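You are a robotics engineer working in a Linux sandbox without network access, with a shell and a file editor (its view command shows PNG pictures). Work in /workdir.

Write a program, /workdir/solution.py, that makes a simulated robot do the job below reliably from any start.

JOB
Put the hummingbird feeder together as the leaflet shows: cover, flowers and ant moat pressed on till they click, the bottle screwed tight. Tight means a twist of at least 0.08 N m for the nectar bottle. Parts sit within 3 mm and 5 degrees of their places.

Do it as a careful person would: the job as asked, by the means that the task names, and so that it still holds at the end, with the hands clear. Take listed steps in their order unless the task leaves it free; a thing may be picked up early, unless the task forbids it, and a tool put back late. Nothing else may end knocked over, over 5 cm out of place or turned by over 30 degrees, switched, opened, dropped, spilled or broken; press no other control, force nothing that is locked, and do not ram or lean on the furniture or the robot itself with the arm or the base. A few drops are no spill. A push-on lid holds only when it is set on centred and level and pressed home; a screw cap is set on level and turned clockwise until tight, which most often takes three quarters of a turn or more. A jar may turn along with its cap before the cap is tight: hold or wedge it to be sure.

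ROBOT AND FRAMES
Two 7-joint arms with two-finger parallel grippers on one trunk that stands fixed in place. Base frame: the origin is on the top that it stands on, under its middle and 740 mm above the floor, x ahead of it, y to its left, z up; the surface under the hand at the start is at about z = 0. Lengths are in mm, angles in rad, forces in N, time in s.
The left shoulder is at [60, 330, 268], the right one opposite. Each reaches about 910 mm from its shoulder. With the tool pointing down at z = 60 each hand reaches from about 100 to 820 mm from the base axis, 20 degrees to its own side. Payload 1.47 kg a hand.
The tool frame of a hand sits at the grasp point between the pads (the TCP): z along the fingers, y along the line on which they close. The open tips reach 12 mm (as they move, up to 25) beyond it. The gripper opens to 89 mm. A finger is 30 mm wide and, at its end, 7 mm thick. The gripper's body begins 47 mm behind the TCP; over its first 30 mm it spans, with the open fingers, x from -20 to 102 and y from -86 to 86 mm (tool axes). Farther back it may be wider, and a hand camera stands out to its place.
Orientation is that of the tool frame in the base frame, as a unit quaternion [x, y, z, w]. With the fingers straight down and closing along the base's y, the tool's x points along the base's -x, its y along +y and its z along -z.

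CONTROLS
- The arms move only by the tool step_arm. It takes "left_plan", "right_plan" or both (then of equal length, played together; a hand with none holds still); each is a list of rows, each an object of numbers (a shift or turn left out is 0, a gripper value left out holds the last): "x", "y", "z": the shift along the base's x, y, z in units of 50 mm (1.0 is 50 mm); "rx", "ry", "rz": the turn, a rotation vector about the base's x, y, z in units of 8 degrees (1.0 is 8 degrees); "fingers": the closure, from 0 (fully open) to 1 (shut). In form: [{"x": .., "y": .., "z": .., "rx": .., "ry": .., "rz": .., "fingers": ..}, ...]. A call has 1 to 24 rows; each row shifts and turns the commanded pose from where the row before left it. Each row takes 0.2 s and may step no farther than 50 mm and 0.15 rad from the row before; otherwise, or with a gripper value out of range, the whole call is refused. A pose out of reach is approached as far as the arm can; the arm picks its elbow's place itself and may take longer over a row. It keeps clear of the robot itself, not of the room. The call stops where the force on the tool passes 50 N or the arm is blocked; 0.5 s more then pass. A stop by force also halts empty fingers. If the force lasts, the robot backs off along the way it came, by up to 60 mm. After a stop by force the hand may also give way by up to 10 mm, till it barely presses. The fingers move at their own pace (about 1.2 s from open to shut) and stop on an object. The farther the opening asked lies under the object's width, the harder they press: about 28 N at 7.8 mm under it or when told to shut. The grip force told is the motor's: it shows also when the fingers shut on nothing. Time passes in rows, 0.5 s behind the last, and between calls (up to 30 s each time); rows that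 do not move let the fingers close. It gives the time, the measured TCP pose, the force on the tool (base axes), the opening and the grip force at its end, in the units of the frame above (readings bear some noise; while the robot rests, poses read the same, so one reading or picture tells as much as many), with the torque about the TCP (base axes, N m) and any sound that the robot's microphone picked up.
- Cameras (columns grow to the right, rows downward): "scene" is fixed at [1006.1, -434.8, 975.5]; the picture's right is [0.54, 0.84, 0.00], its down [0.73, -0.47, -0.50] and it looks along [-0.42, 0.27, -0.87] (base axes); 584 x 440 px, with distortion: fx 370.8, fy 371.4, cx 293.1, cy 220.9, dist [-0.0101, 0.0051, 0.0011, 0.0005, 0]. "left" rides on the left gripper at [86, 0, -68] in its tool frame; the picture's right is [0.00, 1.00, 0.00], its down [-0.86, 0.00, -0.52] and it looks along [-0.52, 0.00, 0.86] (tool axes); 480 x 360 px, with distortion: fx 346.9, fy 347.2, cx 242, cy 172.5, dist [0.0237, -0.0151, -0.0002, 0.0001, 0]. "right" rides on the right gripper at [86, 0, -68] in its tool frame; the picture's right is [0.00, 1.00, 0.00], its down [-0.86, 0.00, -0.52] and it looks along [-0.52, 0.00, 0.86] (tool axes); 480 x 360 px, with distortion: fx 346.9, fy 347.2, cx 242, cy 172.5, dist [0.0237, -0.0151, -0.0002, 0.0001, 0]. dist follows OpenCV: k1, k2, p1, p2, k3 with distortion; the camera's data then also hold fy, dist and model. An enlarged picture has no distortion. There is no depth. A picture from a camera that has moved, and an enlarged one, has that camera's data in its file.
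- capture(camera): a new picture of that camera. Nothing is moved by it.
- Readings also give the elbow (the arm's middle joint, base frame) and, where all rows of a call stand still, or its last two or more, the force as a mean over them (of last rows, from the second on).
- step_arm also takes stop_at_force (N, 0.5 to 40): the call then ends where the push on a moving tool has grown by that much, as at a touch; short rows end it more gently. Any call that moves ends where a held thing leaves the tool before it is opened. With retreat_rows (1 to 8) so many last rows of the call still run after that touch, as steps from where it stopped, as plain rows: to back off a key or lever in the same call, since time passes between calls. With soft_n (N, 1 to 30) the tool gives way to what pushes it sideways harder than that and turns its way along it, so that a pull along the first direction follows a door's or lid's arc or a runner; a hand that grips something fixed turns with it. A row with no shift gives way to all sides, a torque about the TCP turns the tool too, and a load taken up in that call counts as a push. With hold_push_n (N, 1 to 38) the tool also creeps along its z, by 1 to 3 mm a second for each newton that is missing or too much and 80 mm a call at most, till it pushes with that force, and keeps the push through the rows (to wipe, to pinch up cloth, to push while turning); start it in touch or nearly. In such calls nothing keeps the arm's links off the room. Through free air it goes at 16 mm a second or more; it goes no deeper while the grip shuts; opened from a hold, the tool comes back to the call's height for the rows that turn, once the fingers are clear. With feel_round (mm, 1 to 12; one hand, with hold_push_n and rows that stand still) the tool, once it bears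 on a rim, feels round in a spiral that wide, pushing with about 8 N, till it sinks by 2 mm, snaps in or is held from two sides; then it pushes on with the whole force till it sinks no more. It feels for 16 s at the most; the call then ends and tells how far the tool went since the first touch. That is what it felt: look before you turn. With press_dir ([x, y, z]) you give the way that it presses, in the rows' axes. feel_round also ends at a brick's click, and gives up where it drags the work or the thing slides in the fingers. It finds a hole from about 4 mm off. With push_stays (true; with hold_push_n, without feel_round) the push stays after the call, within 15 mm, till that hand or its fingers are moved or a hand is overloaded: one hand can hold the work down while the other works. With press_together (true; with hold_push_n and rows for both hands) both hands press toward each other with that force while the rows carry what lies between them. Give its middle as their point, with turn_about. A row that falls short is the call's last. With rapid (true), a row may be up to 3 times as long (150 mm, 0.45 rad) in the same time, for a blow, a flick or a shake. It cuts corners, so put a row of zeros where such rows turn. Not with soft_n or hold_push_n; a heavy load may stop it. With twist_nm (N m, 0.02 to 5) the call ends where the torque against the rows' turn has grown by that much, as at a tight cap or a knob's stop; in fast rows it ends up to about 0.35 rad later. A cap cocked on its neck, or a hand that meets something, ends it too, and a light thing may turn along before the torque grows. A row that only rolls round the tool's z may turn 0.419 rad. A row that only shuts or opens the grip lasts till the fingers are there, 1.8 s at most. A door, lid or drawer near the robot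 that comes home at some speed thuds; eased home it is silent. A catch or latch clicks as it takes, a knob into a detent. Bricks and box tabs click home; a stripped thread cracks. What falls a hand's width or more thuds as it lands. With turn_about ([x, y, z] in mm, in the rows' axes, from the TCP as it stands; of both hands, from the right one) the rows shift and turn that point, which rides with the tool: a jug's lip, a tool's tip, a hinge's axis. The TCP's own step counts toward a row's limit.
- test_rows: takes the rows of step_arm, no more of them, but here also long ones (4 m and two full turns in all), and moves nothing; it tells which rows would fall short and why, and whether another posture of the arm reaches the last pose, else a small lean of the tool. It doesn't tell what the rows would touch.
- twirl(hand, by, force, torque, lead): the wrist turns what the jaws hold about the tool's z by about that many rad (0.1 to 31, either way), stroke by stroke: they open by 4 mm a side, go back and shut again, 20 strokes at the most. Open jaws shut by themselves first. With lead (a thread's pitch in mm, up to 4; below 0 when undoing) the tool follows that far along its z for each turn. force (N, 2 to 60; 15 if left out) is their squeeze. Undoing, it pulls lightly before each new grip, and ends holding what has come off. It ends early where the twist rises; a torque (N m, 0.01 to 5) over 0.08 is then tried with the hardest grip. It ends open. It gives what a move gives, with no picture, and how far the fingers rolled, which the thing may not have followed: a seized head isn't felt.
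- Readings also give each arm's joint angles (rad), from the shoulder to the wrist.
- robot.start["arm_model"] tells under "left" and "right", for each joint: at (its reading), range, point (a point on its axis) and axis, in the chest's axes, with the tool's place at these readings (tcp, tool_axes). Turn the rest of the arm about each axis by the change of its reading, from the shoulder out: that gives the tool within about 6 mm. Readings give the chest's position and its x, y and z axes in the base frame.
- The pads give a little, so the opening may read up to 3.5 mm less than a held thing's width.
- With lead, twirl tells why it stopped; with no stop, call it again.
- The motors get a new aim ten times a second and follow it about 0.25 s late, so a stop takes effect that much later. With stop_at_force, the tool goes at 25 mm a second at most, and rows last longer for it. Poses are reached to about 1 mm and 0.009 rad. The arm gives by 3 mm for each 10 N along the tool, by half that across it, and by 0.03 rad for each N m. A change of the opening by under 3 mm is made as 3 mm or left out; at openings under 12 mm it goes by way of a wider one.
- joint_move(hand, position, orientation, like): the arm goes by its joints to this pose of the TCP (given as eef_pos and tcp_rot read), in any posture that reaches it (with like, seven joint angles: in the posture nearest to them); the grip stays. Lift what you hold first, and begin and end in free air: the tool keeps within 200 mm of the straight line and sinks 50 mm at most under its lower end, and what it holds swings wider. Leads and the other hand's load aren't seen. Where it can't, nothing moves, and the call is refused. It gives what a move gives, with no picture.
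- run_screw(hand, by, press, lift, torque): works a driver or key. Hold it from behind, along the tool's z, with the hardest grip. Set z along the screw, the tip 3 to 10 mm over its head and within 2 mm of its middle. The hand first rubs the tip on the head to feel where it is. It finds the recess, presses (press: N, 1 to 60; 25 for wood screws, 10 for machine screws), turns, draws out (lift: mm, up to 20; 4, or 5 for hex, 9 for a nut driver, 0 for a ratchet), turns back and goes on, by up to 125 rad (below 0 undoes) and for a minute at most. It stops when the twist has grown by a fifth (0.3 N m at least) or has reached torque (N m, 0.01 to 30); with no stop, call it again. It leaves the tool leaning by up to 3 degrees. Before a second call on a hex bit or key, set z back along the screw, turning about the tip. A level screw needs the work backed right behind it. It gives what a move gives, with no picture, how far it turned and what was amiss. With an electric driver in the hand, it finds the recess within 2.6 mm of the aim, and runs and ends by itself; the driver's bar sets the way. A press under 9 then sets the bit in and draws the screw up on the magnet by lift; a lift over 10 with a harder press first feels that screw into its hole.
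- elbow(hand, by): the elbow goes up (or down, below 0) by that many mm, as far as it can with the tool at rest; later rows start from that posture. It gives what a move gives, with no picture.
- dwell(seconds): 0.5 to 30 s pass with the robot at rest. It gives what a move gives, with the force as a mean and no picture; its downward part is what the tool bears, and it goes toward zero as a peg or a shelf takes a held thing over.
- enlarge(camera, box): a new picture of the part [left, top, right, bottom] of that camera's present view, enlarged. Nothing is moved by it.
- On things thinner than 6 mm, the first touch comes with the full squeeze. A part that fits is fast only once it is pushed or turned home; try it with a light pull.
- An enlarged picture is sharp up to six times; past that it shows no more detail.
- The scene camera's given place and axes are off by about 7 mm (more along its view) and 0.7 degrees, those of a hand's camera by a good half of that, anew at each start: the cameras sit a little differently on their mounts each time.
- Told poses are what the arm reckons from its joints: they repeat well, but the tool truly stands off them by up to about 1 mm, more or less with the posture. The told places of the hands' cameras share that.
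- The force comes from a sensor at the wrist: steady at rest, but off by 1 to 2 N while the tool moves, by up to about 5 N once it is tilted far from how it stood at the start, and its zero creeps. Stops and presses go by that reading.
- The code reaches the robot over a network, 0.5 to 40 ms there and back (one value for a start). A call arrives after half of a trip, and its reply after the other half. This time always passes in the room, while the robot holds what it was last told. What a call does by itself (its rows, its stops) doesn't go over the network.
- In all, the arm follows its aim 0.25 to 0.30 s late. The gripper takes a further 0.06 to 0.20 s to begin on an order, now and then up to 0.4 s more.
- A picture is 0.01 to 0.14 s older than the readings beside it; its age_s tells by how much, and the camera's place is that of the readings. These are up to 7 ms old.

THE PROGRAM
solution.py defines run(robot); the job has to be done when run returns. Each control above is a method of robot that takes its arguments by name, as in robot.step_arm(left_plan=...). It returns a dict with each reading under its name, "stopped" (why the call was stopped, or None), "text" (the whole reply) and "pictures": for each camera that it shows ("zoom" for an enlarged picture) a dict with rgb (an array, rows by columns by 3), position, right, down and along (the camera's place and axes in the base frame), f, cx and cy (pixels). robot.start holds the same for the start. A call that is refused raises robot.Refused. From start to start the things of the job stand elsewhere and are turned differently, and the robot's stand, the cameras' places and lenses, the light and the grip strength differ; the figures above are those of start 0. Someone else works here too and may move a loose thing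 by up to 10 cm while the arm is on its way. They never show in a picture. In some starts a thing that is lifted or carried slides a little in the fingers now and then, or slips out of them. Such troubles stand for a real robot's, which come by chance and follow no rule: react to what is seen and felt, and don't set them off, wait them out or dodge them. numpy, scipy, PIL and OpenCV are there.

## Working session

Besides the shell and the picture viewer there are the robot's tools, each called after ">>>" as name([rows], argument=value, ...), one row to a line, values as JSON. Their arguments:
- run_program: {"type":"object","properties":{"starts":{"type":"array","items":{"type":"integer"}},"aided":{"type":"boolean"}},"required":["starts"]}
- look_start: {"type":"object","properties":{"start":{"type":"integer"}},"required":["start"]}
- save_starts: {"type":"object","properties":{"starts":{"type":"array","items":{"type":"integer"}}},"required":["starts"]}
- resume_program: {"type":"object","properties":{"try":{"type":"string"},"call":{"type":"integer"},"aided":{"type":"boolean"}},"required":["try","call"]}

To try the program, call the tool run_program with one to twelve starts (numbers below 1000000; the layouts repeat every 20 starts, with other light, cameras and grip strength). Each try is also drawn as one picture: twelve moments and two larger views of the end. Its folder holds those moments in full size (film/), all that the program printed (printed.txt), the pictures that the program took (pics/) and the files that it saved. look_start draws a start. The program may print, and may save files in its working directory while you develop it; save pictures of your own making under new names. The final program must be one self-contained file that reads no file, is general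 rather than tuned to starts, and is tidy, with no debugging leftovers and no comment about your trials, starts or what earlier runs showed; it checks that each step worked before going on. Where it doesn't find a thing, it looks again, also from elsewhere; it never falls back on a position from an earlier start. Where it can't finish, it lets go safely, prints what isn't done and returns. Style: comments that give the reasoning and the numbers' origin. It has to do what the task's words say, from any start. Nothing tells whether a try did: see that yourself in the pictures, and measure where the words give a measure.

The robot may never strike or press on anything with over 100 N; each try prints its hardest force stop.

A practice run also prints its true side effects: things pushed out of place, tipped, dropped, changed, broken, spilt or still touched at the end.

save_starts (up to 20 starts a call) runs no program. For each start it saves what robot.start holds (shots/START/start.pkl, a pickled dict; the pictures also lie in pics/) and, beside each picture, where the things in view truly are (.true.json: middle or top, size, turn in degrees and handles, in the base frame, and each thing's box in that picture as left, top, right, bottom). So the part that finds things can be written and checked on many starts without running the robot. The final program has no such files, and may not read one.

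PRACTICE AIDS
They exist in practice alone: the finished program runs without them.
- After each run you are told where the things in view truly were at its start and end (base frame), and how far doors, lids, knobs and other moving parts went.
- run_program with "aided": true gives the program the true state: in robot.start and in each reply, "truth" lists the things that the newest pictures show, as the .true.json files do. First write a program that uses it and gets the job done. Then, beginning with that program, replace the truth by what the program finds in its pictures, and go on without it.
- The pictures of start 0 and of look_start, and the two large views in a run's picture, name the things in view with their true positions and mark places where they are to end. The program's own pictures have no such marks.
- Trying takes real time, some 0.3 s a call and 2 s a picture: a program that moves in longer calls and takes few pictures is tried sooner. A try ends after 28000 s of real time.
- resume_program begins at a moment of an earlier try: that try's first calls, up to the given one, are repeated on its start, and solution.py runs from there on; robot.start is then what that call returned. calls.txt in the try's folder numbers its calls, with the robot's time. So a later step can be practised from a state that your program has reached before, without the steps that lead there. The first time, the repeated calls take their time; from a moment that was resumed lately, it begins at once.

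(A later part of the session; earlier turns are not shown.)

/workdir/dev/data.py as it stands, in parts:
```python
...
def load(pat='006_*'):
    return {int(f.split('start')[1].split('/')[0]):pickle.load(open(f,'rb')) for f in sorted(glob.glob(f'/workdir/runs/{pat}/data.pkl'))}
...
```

```bash
cd /workdir && cat exp/head.py; cat exp/e6.py; cat exp/e8.py exp/e9.py; ls runs/015_start4 runs/015_start4/*/ | head -40
```

```text
import pickle, os
def run(robot):
    np.set_printoptions(precision=2,suppress=True,linewidth=200)
    robot.start=robot.dwell(seconds=1.0)
    robot.start['pictures']={c:robot.capture(camera=c)['pictures'][c] for c in ('left','right','scene')}
    rig=Rig(robot); D=[]; log=open('log.txt','w'); truth={}
    def P(*a): print(*a,file=log,flush=True)
    OFF=0; P(os.getcwd(),'OFF',OFF)
    def keep(v,tag):
        D.append(dict({k:x for k,x in v.__dict__.items() if k not in('logs','tints','robot_mask')},tag=tag,corr=rig.correction[v.camera])); return v
    def tr(name,near=None,cam='scene'):
        L=[t for t in robot.capture(camera=cam)['truth'] if name in t['name']]
        if near is not None: L=sorted(L,key=lambda t:length(np.array(t['centre'][:2])-near[:2]))[:1]
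        return L
    def st(cam): P('  truth',[(t['name'][-6:],t['centre'],t['yaw'],t['tilt']) for t in robot.capture(camera=cam)['truth'] if length(np.array(t['centre'][:2])-site[:2])<90])
    def show(h,tag,r):
        P(tag,'t',r['time_s'],rig.pose(h)[0],'F',rig.force(h),'T',r[h+'_wrist_torque'],'w',rig.width(h),(r['stopped'] or '')[:120],'|'.join(l for l in r['text'].split('\n') if not l.startswith(('left_','right_','chest','time_s','truth','stopped')) and 'joints allow' not in l)[:400])
    def calibrate(h):
        F=[keep(rig.enlarge(h,b),'finger') for b in ([0,210,200,360],[280,210,480,360])]
        for w in F: w.robot_mask=np.zeros(w.rgb.shape[:2],'u1')
        pose,sc=fit(fingers_shape(rig.width(h)),F[0].tool,F,(4,4,4,.005,.005,.005),(7,6,4,3,2,1,.6),F[0].tool[1])
        rig.correction[h]=compose(compose(invert(F[0].told),F[0].tool),compose(invert(pose),F[0].told)); P('calib',h,rig.correction[h][0],sc)
    def look(h,shape,pose,els=(1.03,1.25,.8,.6),d=None,slack=(10,10,.7,.01,.01,.3),go=True):
        c=pose[0]+pose[1]@shape.centre; d=d or 160+shape.size*.55
        opts=[(a,e) for a in around(12) for e in els]
        if go: rig.reach(h,[[camera_pose(c+(heading(a)*np.cos(e)+Z*np.sin(e))*d,-(heading(a)*np.cos(e)+Z*np.sin(e)))] for a,e in opts],np.array([abs(e-els[0])*2 for a,e in opts]),least_gap=12)
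        v=keep(rig.close_up(h,c,shape.size+20),'look'); pose,sc=fit(shape,pose,[v],slack); P('  look',h,pose[0],pose[1][:,2],round(sc,2)); return pose
    def grasp(r,low,width,yaw,tilt):
        cl=heading(yaw); u=np.cross(cl,Z); a=np.sin(tilt)*u-np.cos(tilt)*Z
        e=max(4,15-25*abs(tilt)); tipc=r*cl+u*np.sign(tilt)*(15*np.cos(tilt)-e)+Z*(low+15*abs(np.sin(tilt)))
        return tipc-a*tip_reach(width),np.c_[np.cross(cl,a),cl,a]
    def pick(h,name,pose,G,opening,hold=0):
        rig.obstacles.pop(name,None); rig.fingers(h,opening)
        ways=[[shifted(g,-50*g[1][:,2]),g,shifted(g,60*Z)] for g in (compose(pose,g) for g in G)]
        i=rig.reach(h,ways); rig.line(h,shifted(ways[i][1],-6*ways[i][1][1][:,2])); rig.line(h,ways[i][1]); rig.fingers(h,hold); show(h,'grip '+name,rig.now)
        held=compose(invert(rig.pose(h)),pose); show(h,'lift',rig.line(h,ways[i][2])); return held
    def inhand(h,shape,held):
        pose=compose(rig.pose(h),held); v=keep(rig.close_up(h,pose[0]+pose[1]@shape.centre,shape.size+15),'held')
        p,sc=fit(shape,compose(v.tool,held),[v],(3,1,3,.02,.1,.05),(4,3,2,1.2,.8),v.tool[1]); n=compose(invert(v.tool),p); P('  inhand d',n[0]-held[0],np.degrees(turn_between(held[1],n[1])),round(sc,2)); return n
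    def over(h,held,foot,up,load):
        rig.load[h]=np.c_[held[0]+load[:,:3]@held[1].T,load[:,3]]
        T=[compose((foot,turn(Z*y)),invert(held)) for y in around(24)]
        sp=rig.space(h,without=['feeder'],load=NO_BALLS)
        i=rig.reach(h,[[shifted(t,up*Z),t] for t in T],space=sp); rig.load[h]=NO_BALLS; return turn(Z*around(24)[i])
    def press(h,T,depth,stepmm,fmax=42):
        rig.line(h,shifted(T,(depth+3)*Z)); rig.line(h,shifted(T,(depth+3)*Z)); P('  seat z',T[0])
        show(h,'touch',rig.line(h,shifted(T,-1*Z),stop_at_force=3))
        for k in range(22):
            r=rig.call('step_arm',**{h+'_plan':[{'z':-stepmm/50}]}); show(h,' push',r)
            if r.get('heard') or r['stopped'] or rig.force(h)[2]>fmax: break
    def release(h,opening):
        f=rig.force(h)[2]; rig.call('step_arm',**{h+'_plan':[{'z':max(0,f-3)*.28/50}]}); show(h,'eased',rig.now)
        rig.fingers(h,opening); p=rig.pose(h); rig.line(h,shifted(p,-60*p[1][:,2]))
    B=lambda c,r:np.array([[*c,r]],float)

import pickle, os
def run(robot):
    np.set_printoptions(precision=2,suppress=True,linewidth=200)
    robot.start['pictures']={c:robot.capture(camera=c)['pictures'][c] for c in ('left','right','scene')}
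    rig=Rig(robot); D=[]; log=open('log.txt','w'); truth={}
    def P(*a): print(*a,file=log,flush=True)
    OFF=0; P(os.getcwd(),'OFF',OFF)
    def keep(v,tag):
        D.append(dict({k:x for k,x in v.__dict__.items() if k not in('logs','tints','robot_mask')},tag=tag,corr=rig.correction[v.camera])); return v
    def tr(name,near=None,cam='scene'):
        L=[t for t in robot.capture(camera=cam)['truth'] if name in t['name']]
        if near is not None: L=sorted(L,key=lambda t:length(np.array(t['centre'][:2])-near[:2]))[:1]
        return L
    def st(cam): P('  truth',[(t['name'][-6:],t['centre'],t['yaw'],t['tilt']) for t in robot.capture(camera=cam)['truth'] if length(np.array(t['centre'][:2])-site[:2])<90])
    def show(h,tag,r):
        P(tag,'t',r['time_s'],rig.pose(h)[0],'F',rig.force(h),'T',r[h+'_wrist_torque'],'w',rig.width(h),(r['stopped'] or '')[:120],'|'.join(l for l in r['text'].split('\n') if not l.startswith(('left_','right_','chest','time_s','truth','stopped')) and 'joints allow' not in l)[:400])
    def calibrate(h):
        F=[keep(rig.enlarge(h,b),'finger') for b in ([0,210,200,360],[280,210,480,360])]
        for w in F: w.robot_mask=np.zeros(w.rgb.shape[:2],'u1')
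        pose,sc=fit(fingers_shape(rig.width(h)),F[0].tool,F,(4,4,4,.005,.005,.005),(7,6,4,3,2,1,.6),F[0].tool[1])
        rig.correction[h]=compose(compose(invert(F[0].told),F[0].tool),compose(invert(pose),F[0].told)); P('calib',h,rig.correction[h][0],sc)
    def look(h,shape,pose,els=(1.03,1.25,.8,.6),d=None,slack=(10,10,.7,.01,.01,.3),go=True):
        c=pose[0]+pose[1]@shape.centre; d=d or 160+shape.size*.55
        opts=[(a,e) for a in around(12) for e in els]
        if go: rig.reach(h,[[camera_pose(c+(heading(a)*np.cos(e)+Z*np.sin(e))*d,-(heading(a)*np.cos(e)+Z*np.sin(e)))] for a,e in opts],np.array([abs(e-els[0])*2 for a,e in opts]),least_gap=12)
        v=keep(rig.close_up(h,c,shape.size+20),'look'); pose,sc=fit(shape,pose,[v],slack); P('  look',h,pose[0],pose[1][:,2],round(sc,2)); return pose
    def grasp(r,low,width,yaw,tilt):
        cl=heading(yaw); u=np.cross(cl,Z); a=np.sin(tilt)*u-np.cos(tilt)*Z
        e=max(4,15-25*abs(tilt)); tipc=r*cl+u*np.sign(tilt)*(15*np.cos(tilt)-e)+Z*(low+15*abs(np.sin(tilt)))
        return tipc-a*tip_reach(width),np.c_[np.cross(cl,a),cl,a]
    def pick(h,name,pose,G,opening,hold=0):
        rig.obstacles.pop(name,None); rig.fingers(h,opening)
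        ways=[[shifted(g,-50*g[1][:,2]),g,shifted(g,60*Z)] for g in (compose(pose,g) for g in G)]
        i=rig.reach(h,ways); rig.line(h,shifted(ways[i][1],-6*ways[i][1][1][:,2])); rig.line(h,ways[i][1]); rig.fingers(h,hold); show(h,'grip '+name,rig.now)
        held=compose(invert(rig.pose(h)),pose); show(h,'lift',rig.line(h,ways[i][2])); return held
    def inhand(h,shape,held):
        pose=compose(rig.pose(h),held); v=keep(rig.close_up(h,pose[0]+pose[1]@shape.centre,shape.size+15),'held')
        p,sc=fit(shape,compose(v.tool,held),[v],(3,1,3,.02,.1,.05),(4,3,2,1.2,.8),v.tool[1]); n=compose(invert(v.tool),p); P('  inhand d',n[0]-held[0],np.degrees(turn_between(held[1],n[1])),round(sc,2)); return n
    def over(h,held,foot,up,load):
        rig.load[h]=np.c_[held[0]+load[:,:3]@held[1].T,load[:,3]]
        T=[compose((foot,turn(Z*y)),invert(held)) for y in around(24)]
        sp=rig.space(h,without=['feeder'],load=NO_BALLS)
        i=rig.reach(h,[[shifted(t,up*Z),t] for t in T],space=sp); rig.load[h]=NO_BALLS; return turn(Z*around(24)[i])
    def press(h,T,depth,stepmm,fmax=42):
        rig.line(h,shifted(T,(depth+3)*Z)); rig.line(h,shifted(T,(depth+3)*Z)); P('  seat z',T[0])
        show(h,'touch',rig.line(h,shifted(T,-1*Z),stop_at_force=3))
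        for k in range(22):
            r=rig.call('step_arm',**{h+'_plan':[{'z':-stepmm/50}]}); show(h,' push',r)
            if r.get('heard') or r['stopped'] or rig.force(h)[2]>fmax: break
    def release(h,opening):
        f=rig.force(h)[2]; rig.call('step_arm',**{h+'_plan':[{'z':max(0,f-3)*.28/50}]}); show(h,'eased',rig.now)
        rig.fingers(h,opening); p=rig.pose(h); rig.line(h,shifted(p,-60*p[1][:,2]))
    B=lambda c,r:np.array([[*c,r]],float)
    try:
        rig.obstacles['leaflet']=np.array([(615+y,90-x,35,min(275,(y+97)*2.2+50)) for x in np.linspace(-190,190,9) for y in np.linspace(-70,80,4)])
        rig.obstacles['board']=np.array([(212,538+y,35,55) for y in np.linspace(-150,150,7)]); rig.obstacles['low']=np.array([[300,200,800,5.]])
        rig.free+=[(480,0,250),(400,300,220),(400,-300,190),(14,796,200),(360,533,200)]
        site=vec(359,173,0); I=np.eye(3); L,Rt='left','right'; rig.obstacles['feeder']=B(site[:2].tolist()+[91],70)
        rig.correction[L]=(vec(4.52,0,4.45),I); rig.correction[Rt]=(vec(-3.04,3.02,9.03),I)
        rig.reach(L,[[(vec(380,400,300),turn(Z*y)@DOWN)] for y in (0,.3,-.3)]); calibrate(L)
        cover=look(L,COVER,(site+30*Z,turn(Z*np.radians(-77+45))),slack=(10,10,5,.02,.02,.3))
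        c=vec(14,796,27)
        look(L,BOTTLE,(c-60*Z,I),slack=(.1,)*6); v=rig.close_up(L,c,160); best=max((fit(BOTTLE,(c-R@BOTTLE.centre,R),[v],(5,5,2,.03,.03,.2)) for R in (np.c_[Z,np.cross(heading(a),Z),heading(a)] for a in around(12))),key=lambda r:r[1]); bottle=best[0]; P('bottle',bottle,best[1])
        ax=bottle[1][:,2]; cl=unit(np.cross(Z,ax)); G=[]
        for t in (.5,.25,0):
            a=-np.sin(t)*ax-np.cos(t)*Z; pp=bottle[0]+75*ax
            G+=[compose(invert(bottle),(pp-a*(tip_reach(54)-12),np.c_[np.cross(cl*s,a),cl*s,a])) for s in (1,-1) if np.cross(cl*s,a)@ax>0]
        held=pick(L,'bottle',bottle,G,74); P('held',held); held=inhand(L,BOTTLE,held); rig.line(L,shifted(rig.pose(L),80*Z))
        Ry=over(L,held,cover[0]+32*Z,30,np.array([[0,0,z,27.] for z in (27,60,93)])); held=inhand(L,BOTTLE,held); keep(rig.capture(L),'wide'); P('tool',rig.pose(L),rig.joints(L))
        cover=look(L,COVER,cover,go=False,slack=(3,3,1,.01,.01,.05)); keep(rig.close_up(Rt,cover[0]+70*Z,170),'obs')
        press(L,compose((cover[0]+10*Z+OFF*X,Ry),invert(held)),22,1.5,12); keep(rig.close_up(Rt,cover[0]+70*Z,170),'obs'); st(Rt); release(L,74); st(Rt)
        P('cover',cover,rig.correction)
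        keep(rig.close_up(Rt,cover[0]+70*Z,170),'obs')
    except Failed as e: P('FAILED',e); print('FAILED',e)
    finally: pickle.dump(D,open('data.pkl','wb')); log.close()

import pickle, os
def run(robot):
    np.set_printoptions(precision=2,suppress=True,linewidth=200)
    robot.start=robot.dwell(seconds=1.0)
    robot.start['pictures']={c:robot.capture(camera=c)['pictures'][c] for c in ('left','right','scene')}
    rig=Rig(robot); D=[]; log=open('log.txt','w'); truth={}
    def P(*a): print(*a,file=log,flush=True)
    OFF=0; P(os.getcwd(),'OFF',OFF)
    def keep(v,tag):
        D.append(dict({k:x for k,x in v.__dict__.items() if k not in('logs','tints','robot_mask')},tag=tag,corr=rig.correction[v.camera])); return v
    def tr(name,near=None,cam='scene'):
        L=[t for t in robot.capture(camera=cam)['truth'] if name in t['name']]
        if near is not None: L=sorted(L,key=lambda t:length(np.array(t['centre'][:2])-near[:2]))[:1]
        return L
    def st(cam): P('  truth',[(t['name'][-6:],t['centre'],t['yaw'],t['tilt']) for t in robot.capture(camera=cam)['truth'] if length(np.array(t['centre'][:2])-site[:2])<90])
    def show(h,tag,r):
        P(tag,'t',r['time_s'],rig.pose(h)[0],'F',rig.force(h),'T',r[h+'_wrist_torque'],'w',rig.width(h),(r['stopped'] or '')[:120],'|'.join(l for l in r['text'].split('\n') if not l.startswith(('left_','right_','chest','time_s','truth','stopped')) and 'joints allow' not in l)[:400])
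    def calibrate(h):
        F=[keep(rig.enlarge(h,b),'finger') for b in ([0,210,200,360],[280,210,480,360])]
        for w in F: w.robot_mask=np.zeros(w.rgb.shape[:2],'u1')
        pose,sc=fit(fingers_shape(rig.width(h)),F[0].tool,F,(4,4,4,.005,.005,.005),(7,6,4,3,2,1,.6),F[0].tool[1])
        rig.correction[h]=compose(compose(invert(F[0].told),F[0].tool),compose(invert(pose),F[0].told)); P('calib',h,rig.correction[h][0],sc)
    def look(h,shape,pose,els=(1.03,1.25,.8,.6),d=None,slack=(10,10,.7,.01,.01,.3),go=True):
        c=pose[0]+pose[1]@shape.centre; d=d or 160+shape.size*.55
        opts=[(a,e) for a in around(12) for e in els]
        if go: rig.reach(h,[[camera_pose(c+(heading(a)*np.cos(e)+Z*np.sin(e))*d,-(heading(a)*np.cos(e)+Z*np.sin(e)))] for a,e in opts],np.array([abs(e-els[0])*2 for a,e in opts]),least_gap=12)
        v=keep(rig.close_up(h,c,shape.size+20),'look'); pose,sc=fit(shape,pose,[v],slack); P('  look',h,pose[0],pose[1][:,2],round(sc,2)); return pose
    def grasp(r,low,width,yaw,tilt):
        cl=heading(yaw); u=np.cross(cl,Z); a=np.sin(tilt)*u-np.cos(tilt)*Z
        e=max(4,15-25*abs(tilt)); tipc=r*cl+u*np.sign(tilt)*(15*np.cos(tilt)-e)+Z*(low+15*abs(np.sin(tilt)))
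        return tipc-a*tip_reach(width),np.c_[np.cross(cl,a),cl,a]
    def pick(h,name,pose,G,opening,hold=0):
        rig.obstacles.pop(name,None); rig.fingers(h,opening)
        ways=[[shifted(g,-50*g[1][:,2]),g,shifted(g,60*Z)] for g in (compose(pose,g) for g in G)]
        i=rig.reach(h,ways); rig.line(h,shifted(ways[i][1],-6*ways[i][1][1][:,2])); rig.line(h,ways[i][1]); rig.fingers(h,hold); show(h,'grip '+name,rig.now)
        held=compose(invert(rig.pose(h)),pose); show(h,'lift',rig.line(h,ways[i][2])); return held
    def inhand(h,shape,held):
        pose=compose(rig.pose(h),held); v=keep(rig.close_up(h,pose[0]+pose[1]@shape.centre,shape.size+15),'held')
        p,sc=fit(shape,compose(v.tool,held),[v],(3,1,3,.02,.1,.05),(4,3,2,1.2,.8),v.tool[1]); n=compose(invert(v.tool),p); P('  inhand d',n[0]-held[0],np.degrees(turn_between(held[1],n[1])),round(sc,2)); return n
    def over(h,held,foot,up,load):
        rig.load[h]=np.c_[held[0]+load[:,:3]@held[1].T,load[:,3]]
        T=[compose((foot,turn(Z*y)),invert(held)) for y in around(24)]
        sp=rig.space(h,without=['feeder'],load=NO_BALLS)
        i=rig.reach(h,[[shifted(t,up*Z),t] for t in T],space=sp); rig.load[h]=NO_BALLS; return turn(Z*around(24)[i])
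    def press(h,T,depth,stepmm,fmax=42):
        rig.line(h,shifted(T,(depth+3)*Z)); rig.line(h,shifted(T,(depth+3)*Z)); P('  seat z',T[0])
        show(h,'touch',rig.line(h,shifted(T,-1*Z),stop_at_force=3))
        for k in range(22):
            r=rig.call('step_arm',**{h+'_plan':[{'z':-stepmm/50}]}); show(h,' push',r)
            if r.get('heard') or r['stopped'] or rig.force(h)[2]>fmax: break
    def release(h,opening):
        f=rig.force(h)[2]; rig.call('step_arm',**{h+'_plan':[{'z':max(0,f-3)*.28/50}]}); show(h,'eased',rig.now)
        rig.fingers(h,opening); p=rig.pose(h); rig.line(h,shifted(p,-60*p[1][:,2]))
    B=lambda c,r:np.array([[*c,r]],float)
    try:
        rig.obstacles['leaflet']=np.array([(615+y,90-x,35,min(275,(y+97)*2.2+50)) for x in np.linspace(-190,190,9) for y in np.linspace(-70,80,4)])
        rig.obstacles['board']=np.array([(212,538+y,35,55) for y in np.linspace(-150,150,7)]); rig.obstacles['low']=np.array([[300,200,800,5.]])
        rig.free+=[(480,0,250),(400,300,220),(400,-300,190),(14,796,200),(360,533,200)]
        site=vec(357.5,168,0); I=np.eye(3); L,Rt='left','right'; rig.obstacles['feeder']=np.array([[356,168,91,70.],[356,168,28,175]])
        rig.correction[L]=(vec(4.52,0,4.45),I); rig.correction[Rt]=(vec(-3.04,3.02,9.03),I)
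        def tt(): 
            P('   ',[(t['name'][-5:],t['centre'],t['yaw'],t['tilt']) for t in robot.capture(camera='scene')['truth'] if t['name'][-5:] in('cover','ottle',' moat')])
        rig.call('step_arm',left_plan=[{'z':7/50}]); rig.fingers(L,68); show(L,'open',rig.now); tt()
        show(L,'back',rig.call('step_arm',left_plan=[{'rz':np.degrees(.41)/8}]*11)); rig.fingers(L,0); show(L,'grip',rig.now)
        show(L,'fast',rig.call('step_arm',left_plan=[{'rz':-np.degrees(.21)/8}]*24,hold_push_n=15,twist_nm=0.04)); P('    q7',rig.joints(L)[6]); tt()
        for k in range(8):
            r=rig.call('step_arm',left_plan=[{'rz':-np.degrees(.06)/8}],hold_push_n=15); show(L,'turn',r); P('    q7',rig.joints(L)[6],'yaw',round(np.degrees(azimuth(rig.pose(L)[1][:,0])),1)); tt()
            if abs(r['left_wrist_torque'][2])>.45 or abs(rig.joints(L)[6])>2.8 and k>2: break
        keep(rig.close_up(Rt,site+70*Z,170),'obs')
    except Failed as e: P('FAILED',e); print('FAILED',e)
    finally: pickle.dump(D,open('data.pkl','wb')); log.close()

import pickle, os
def run(robot):
    np.set_printoptions(precision=2,suppress=True,linewidth=200)
    robot.start=robot.dwell(seconds=1.0)
    robot.start['pictures']={c:robot.capture(camera=c)['pictures'][c] for c in ('left','right','scene')}
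    rig=Rig(robot); D=[]; log=open('log.txt','w'); truth={}
    def P(*a): print(*a,file=log,flush=True)
    OFF=0; P(os.getcwd(),'OFF',OFF)
    def keep(v,tag):
        D.append(dict({k:x for k,x in v.__dict__.items() if k not in('logs','tints','robot_mask')},tag=tag,corr=rig.correction[v.camera])); return v
    def tr(name,near=None,cam='scene'):
        L=[t for t in robot.capture(camera=cam)['truth'] if name in t['name']]
        if near is not None: L=sorted(L,key=lambda t:length(np.array(t['centre'][:2])-near[:2]))[:1]
        return L
    def st(cam): P('  truth',[(t['name'][-6:],t['centre'],t['yaw'],t['tilt']) for t in robot.capture(camera=cam)['truth'] if length(np.array(t['centre'][:2])-site[:2])<90])
    def show(h,tag,r):
        P(tag,'t',r['time_s'],rig.pose(h)[0],'F',rig.force(h),'T',r[h+'_wrist_torque'],'w',rig.width(h),(r['stopped'] or '')[:120],'|'.join(l for l in r['text'].split('\n') if not l.startswith(('left_','right_','chest','time_s','truth','stopped')) and 'joints allow' not in l)[:400])
    def calibrate(h):
        F=[keep(rig.enlarge(h,b),'finger') for b in ([0,210,200,360],[280,210,480,360])]
        for w in F: w.robot_mask=np.zeros(w.rgb.shape[:2],'u1')
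        pose,sc=fit(fingers_shape(rig.width(h)),F[0].tool,F,(4,4,4,.005,.005,.005),(7,6,4,3,2,1,.6),F[0].tool[1])
        rig.correction[h]=compose(compose(invert(F[0].told),F[0].tool),compose(invert(pose),F[0].told)); P('calib',h,rig.correction[h][0],sc)
    def look(h,shape,pose,els=(1.03,1.25,.8,.6),d=None,slack=(10,10,.7,.01,.01,.3),go=True):
        c=pose[0]+pose[1]@shape.centre; d=d or 160+shape.size*.55
        opts=[(a,e) for a in around(12) for e in els]
        if go: rig.reach(h,[[camera_pose(c+(heading(a)*np.cos(e)+Z*np.sin(e))*d,-(heading(a)*np.cos(e)+Z*np.sin(e)))] for a,e in opts],np.array([abs(e-els[0])*2 for a,e in opts]),least_gap=12)
        v=keep(rig.close_up(h,c,shape.size+20),'look'); pose,sc=fit(shape,pose,[v],slack); P('  look',h,pose[0],pose[1][:,2],round(sc,2)); return pose
    def grasp(r,low,width,yaw,tilt):
        cl=heading(yaw); u=np.cross(cl,Z); a=np.sin(tilt)*u-np.cos(tilt)*Z
        e=max(4,15-25*abs(tilt)); tipc=r*cl+u*np.sign(tilt)*(15*np.cos(tilt)-e)+Z*(low+15*abs(np.sin(tilt)))
        return tipc-a*tip_reach(width),np.c_[np.cross(cl,a),cl,a]
    def pick(h,name,pose,G,opening,hold=0):
        rig.obstacles.pop(name,None); rig.fingers(h,opening)
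        ways=[[shifted(g,-50*g[1][:,2]),g,shifted(g,60*Z)] for g in (compose(pose,g) for g in G)]
        i=rig.reach(h,ways); rig.line(h,shifted(ways[i][1],-6*ways[i][1][1][:,2])); rig.line(h,ways[i][1]); rig.fingers(h,hold); show(h,'grip '+name,rig.now)
        held=compose(invert(rig.pose(h)),pose); show(h,'lift',rig.line(h,ways[i][2])); return held
    def inhand(h,shape,held):
        pose=compose(rig.pose(h),held); v=keep(rig.close_up(h,pose[0]+pose[1]@shape.centre,shape.size+15),'held')
        p,sc=fit(shape,compose(v.tool,held),[v],(3,1,3,.02,.1,.05),(4,3,2,1.2,.8),v.tool[1]); n=compose(invert(v.tool),p); P('  inhand d',n[0]-held[0],np.degrees(turn_between(held[1],n[1])),round(sc,2)); return n
    def over(h,held,foot,up,load):
        rig.load[h]=np.c_[held[0]+load[:,:3]@held[1].T,load[:,3]]
        T=[compose((foot,turn(Z*y)),invert(held)) for y in around(24)]
        sp=rig.space(h,without=['feeder'],load=NO_BALLS)
        i=rig.reach(h,[[shifted(t,up*Z),t] for t in T],space=sp); rig.load[h]=NO_BALLS; return turn(Z*around(24)[i])
    def press(h,T,depth,stepmm,fmax=42):
        rig.line(h,shifted(T,(depth+3)*Z)); rig.line(h,shifted(T,(depth+3)*Z)); P('  seat z',T[0])
        show(h,'touch',rig.line(h,shifted(T,-1*Z),stop_at_force=3))
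        for k in range(22):
            r=rig.call('step_arm',**{h+'_plan':[{'z':-stepmm/50}]}); show(h,' push',r)
            if r.get('heard') or r['stopped'] or rig.force(h)[2]>fmax: break
    def release(h,opening):
        f=rig.force(h)[2]; rig.call('step_arm',**{h+'_plan':[{'z':max(0,f-3)*.28/50}]}); show(h,'eased',rig.now)
        rig.fingers(h,opening); p=rig.pose(h); rig.line(h,shifted(p,-60*p[1][:,2]))
    B=lambda c,r:np.array([[*c,r]],float)
    try:
        rig.obstacles['leaflet']=np.array([(615+y,90-x,35,min(275,(y+97)*2.2+50)) for x in np.linspace(-190,190,9) for y in np.linspace(-70,80,4)])
        rig.obstacles['board']=np.array([(212,538+y,35,55) for y in np.linspace(-150,150,7)]); rig.obstacles['low']=np.array([[300,200,800,5.]])
        rig.free+=[(480,0,250),(400,300,220),(400,-300,190),(14,796,200),(360,533,200)]
        site=vec(357.5,168,0); I=np.eye(3); L,Rt='left','right'; rig.obstacles['feeder']=np.array([[356,168,91,70.],[356,168,28,175]])
        rig.correction[L]=(vec(4.52,0,4.45),I); rig.correction[Rt]=(vec(-3.04,3.02,9.03),I)
        def tt(): 
            P('   ',[(t['name'][-5:],t['centre'],t['yaw'],t['tilt']) for t in robot.capture(camera='scene')['truth'] if t['name'][-5:] in('cover','ottle',' moat')])
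        show(L,'ease',rig.call('step_arm',left_plan=[{'z':8/50}])); rig.fingers(L,89); show(L,'open',rig.now); tt(); rig.line(L,shifted(rig.pose(L),90*Z))
        site=vec(361,167,0); b=look(L,BOTTLE,(site+44*Z,I),els=(.5,.7),slack=(8,8,2,.01,.01,.01)); 
        m=look(L,MOAT,(vec(339,464,0),I)); held=pick(L,'moat',m,[grasp(0,18,54,y,0) for y in around(12)],72); held=inhand(L,MOAT,held)
        Ry=over(L,held,b[0]+130*Z,30,B((0,0,25),28)); held=inhand(L,MOAT,held); keep(rig.capture(L),'wide'); b2=look(L,BOTTLE,b,go=False,slack=(8,8,2,.01,.01,.01))
        T=compose((b[0]+106.5*Z,Ry),invert(held)); P('seat',T[0]); rig.line(L,shifted(T,18*Z)); show(L,'touch',rig.line(L,shifted(T,-1*Z),stop_at_force=3))
        for f in (10,17,24,31,38):
            r=rig.call('step_arm',left_plan=[{}]*2,hold_push_n=f); show(L,'push',r)
            if r.get('heard'): break
        tt(); release(L,72); tt(); keep(rig.capture(L),'wide')
        keep(rig.close_up(Rt,site+70*Z,170),'obs')
    except Failed as e: P('FAILED',e); print('FAILED',e)
    finally: pickle.dump(D,open('data.pkl','wb')); log.close()
runs/015_start4:
calls.txt
data.pkl
film
film.png
log.txt
pics
printed.txt
solution.py

runs/015_start4/film/:
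00_275s.png
01_290s.png
02_290s.png
03_295s.png
04_297s.png
05_297s.png
06_314s.png
07_314s.png
08_317s.png
09_321s.png
10_321s.png
11_321s.png

runs/015_start4/pics/:
392_left.json
392_left.png
393_right.json
393_right.png
394_scene.json
394_scene.png
397_scene.json
397_scene.png
400_zoom.json
400_zoom.png
402_zoom.json
402_zoom.png
409_zoom.json
409_zoom.png
412_zoom.json
```

View /workdir/start0/pics/000_scene.png

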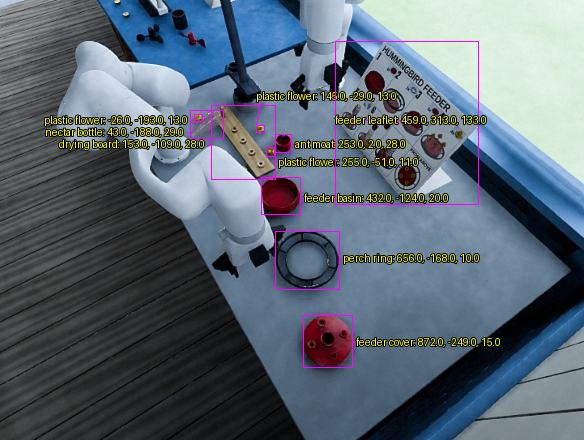

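```bash
cd /workdir && cat dev/t_plan.py | head -50; python3 - <<'E'
import pickle, json, numpy as np
np.set_printoptions(precision=2,suppress=True)
L=pickle.load(open('dev/layouts.pkl','rb'))
for i in (0,3):
    for t in L[i]: print(i,t)
print([len(L[i]) for i in range(20)])
print(json.load(open('shots/0/pics/000_scene.true.json'))['things'][:3])
E
cat runs/015_start4/printed.txt | tail -20; cat runs/015_start4/log.txt | cut -c1-260 | tail -25; cat dev/t_rec.py | head -40
```

```text
import time, json, pickle, sys
exec(open('/workdir/src/10_base.py').read()+open('/workdir/src/20_arm.py').read())
np.set_printoptions(precision=2,suppress=True,linewidth=170)
for h in HANDS:
    o='left' if h=='right' else 'right'
    sg=1 if h=='left' else -1
    sp=Space(h,30,np.zeros((0,4)),MAST_BALLS,np.array([[60,330,190],[60,-330,190],[900,0,900.]]))
    for tilt in (0,0.5,1.0):
      out=[]
      t0=time.time()
      for r in (120,140,160,180,200,240,300,700,715,750,800,850,865):
        p=SHOULDER[h]*vec(1,1,0)+vec(r,0,40)
        ways=[]
        for az in (around(8) if tilt else [0]):
          for y in around(8 if not tilt else 2):
            R=turn(Z*az)@turn(-Y*tilt)@turn(Z*y)@DOWN
            ways.append([(p-R[:,2]*40,R),(p,R)])
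        c,q=sp.postures(ways,least_gap=-20)
        out.append(f'{r}:{np.isfinite(c).sum()}/{c.min():.1f}')
      print(h,tilt,*out,round(time.time()-t0,1))
    c,q=sp.postures([[(vec(330,330*sg,400),turn(Z*y)@DOWN)] for y in around(4)]); print(c,q)
0 ('der basin', array([ 432, -124,   20]), [132, 132, 40], np.float64(-2.705260340591211), 0)
0 ('erch ring', array([ 656, -168,   10]), [183, 183, 19], np.float64(-1.4486232791552935), 0)
0 ('der cover', array([ 872, -249,   15]), [129, 129, 30], np.float64(-1.0297442586766545), 0)
0 ('ic flower', array([ -26, -193,   13]), [29, 28, 25], np.float64(2.652900463031381), 0)
0 ('ic flower', array([145, -29,  13]), [29, 28, 25], np.float64(-2.600540585471551), 0)
0 ('ic flower', array([255, -51,  11]), [29, 28, 25], np.float64(-0.19198621771937624), 124)
0 ('ar bottle', array([  43, -188,   29]), [54, 54, 120], np.float64(-2.3387411976724017), 78)
0 ('ant moat', array([253,   2,  28]), [56, 56, 55], np.float64(-1.4486232791552935), 0)
0 ('r leaflet', array([459, 313, 133]), [420, 193, 265], np.float64(-0.06981317007977318), 0)
0 ('ing board', array([ 153, -109,   28]), [345, 70, 55], np.float64(0.0), 0)
3 ('der basin', array([377, -45,  20]), [132, 132, 40], np.float64(-1.8675022996339325), 0)
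3 ('erch ring', array([614,  10,  10]), [183, 183, 19], np.float64(1.6057029118347832), 0)
3 ('der cover', array([ 811, -223,   15]), [129, 129, 30], np.float64(1.5533430342749532), 0)
3 ('ic flower', array([ -34, -161,   13]), [29, 28, 25], np.float64(-1.0995574287564276), 0)
3 ('ic flower', array([ 193, -202,   13]), [29, 28, 25], np.float64(1.710422666954443), 0)
3 ('ic flower', array([ 130, -188,   13]), [29, 28, 25], np.float64(0.7504915783575618), 0)
3 ('ic flower', array([  87, -129,   24]), [29, 28, 25], np.float64(2.076941809873252), 41)
3 ('ar bottle', array([142,  14,  27]), [54, 54, 120], np.float64(2.548180707911721), 90)
3 ('ant moat', array([242,  94,  28]), [56, 56, 55], np.float64(-1.5184364492350666), 0)
3 ('r leaflet', array([454, 196,  76]), [420, 193, 265], np.float64(-0.8377580409572782), 99)
[10, 11, 10, 10, 11, 11, 11, 11, 10, 11, 11, 10, 9, 11, 11, 11, 10, 11, 11, 11]
[{'name': 'feeder basin', 'centre': [432.0, -124.0, 20.0], 'size': [132.0, 132.0, 40.0], 'yaw': -155.0, 'tilt': 0, 'foot_top_z': [0.0, 40.0], 'box': [261, 177, 300, 214]}, {'name': 'perch ring', 'centre': [656.0, -168.0, 10.0], 'size': [183.0, 183.0, 19.0], 'yaw': -83.0, 'tilt': 0, 'foot_top_z': [0.0, 19.0], 'box': [275, 231, 339, 289]}, {'name': 'feeder cover', 'centre': [872.0, -249.0, 15.0], 'size': [129.0, 129.0, 30.0], 'yaw': -59.0, 'tilt': 0, 'foot_top_z': [0.0, 30.0], 'box': [303, 315, 352, 367]}]
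/workdir/runs/015_start4 OFF 0
ease t 296.1 [360.6 166.7 138.9] F [2.  0.2 2.2] T [-0.01, -0.08, 0.01] w 53.6  
open t 297.4 [359.2 167.1 137.8] F [0.5 0.3 0. ] T [-0.03, 0.06, 0.01] w 88.7  
    [('cover', [360.0, 167.0, 45.0], -96.0, 0), ('ottle', [360.0, 167.0, 105.0], 48.0, 0), (' moat', [339.0, 464.0, 28.0], 10.0, 0)]
  look left [358.5  167.64  44.66] [-0. -0.  1.] 0.79
  look left [338.01 464.4   -0.26] [ 0. -0.  1.] 1.0
grip moat t 307.2 [338.3 464.1  40.2] F [ 0.3 -0.2  0.8] T [0.05, 0.06, 0.01] w 54.7  
lift t 308.4 [338.1 464.7  99.6] F [0.7 0.3 0.2] T [-0.02, 0.08, 0.0] w 54.7  
  inhand d [-0.96 -0.06 -0.22] [0.16 0.33 0.12] 0.96
  inhand d [-0.06 -0.02  0.08] [0.08 0.02 0.05] 0.96
  look left [359.97 168.42  46.07] [-0. -0.  1.] 0.55
seat [359.7  167.42 191.47]
touch t 313.6 [360.5 167.1 193.8] F [0.3 0.  1.3] T [0.04, 0.05, 0.01] w 54.7 stopped in row 1 (left hand): the force on the tool changed by as much as was asked; the commanded pose now lies on the  
push t 314.6 [360.7 166.1 193.5] F [-0.5  1.6  9.8] T [0.21, 0.19, 0.01] w 54.7  
push t 315.5 [361.5 165.7 193.4] F [-3.   2.4 18. ] T [0.25, 0.24, 0.0] w 54.7  
push t 316.4 [362.6 165.3 192.2] F [-4.1  1.2 22. ] T [0.09, 0.16, -0.07] w 54.7  
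push t 317.4 [362.8 164.7 185.1] F [-0.5  0.9 17.5] T [0.14, 0.15, -0.06] w 54.1  heard: snap
    [('cover', [361.0, 165.0, 45.0], -94.0, 0), ('ottle', [362.0, 165.0, 104.0], 50.0, 0), (' moat', [362.0, 165.0, 180.0], -46.0, 0)]
eased t 318.2 [362.7 165.1 185.2] F [ 1.2 -1.5 10.3] T [0.04, -0.01, 0.01] w 54.1  
    [('cover', [361.0, 165.0, 45.0], -94.0, 0), ('ottle', [361.0, 165.0, 105.0], 50.0, 0), (' moat', [361.0, 165.0, 180.0], -46.0, 0)]
from data import *
import time
A=load('006_*'); ims=[]; want=sys.argv[1].split(','); rng=np.random.default_rng(0)
for s,D in A.items():
    C=corrections(D)
    for v in D['views']:
        if v['tag'] not in sys.argv[2].split(','): continue
        t=v['thing']; k=[k for k in KINDS if k in t['name']][0]
        if k not in want: continue
        w=mk(v,C[v['camera']]); c=np.array(t['centre']); K=KINDS[k]; t0=time.time()
        near=c+np.r_[rng.normal(0,8,2),0]
        p,sc=recognise(K,w,near,lambda at:[12 if c[2]-(13 if k=='flower' else 27)>8 else 0] if k in('flower','bottle') else [0])
        ex=''
        if k=='ring': ex=round((np.degrees(azimuth(spokes_turned(p,w)[1][:,0]))-t['yaw']+30)%60-30)
        e=K.shape.middle(p)-c
        print(s,k,v['tag'],'err',e.round(1),'tilt',round(np.degrees(tilt_of(p))),t['tilt'],'low',round(K.shape.lowest(p),1),'share %.2f'%sc,ex,'%.1fs'%(time.time()-t0), '<<<' if length(e)>3.5 or sc<.75 else '')
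        if length(e)>3.5 or sc<.75: ims.append(draw(w,K.shape,p,f'{s} {sc:.2f}'))
if ims: mont(ims[:12],'/workdir/v/a.png',4,480)
```

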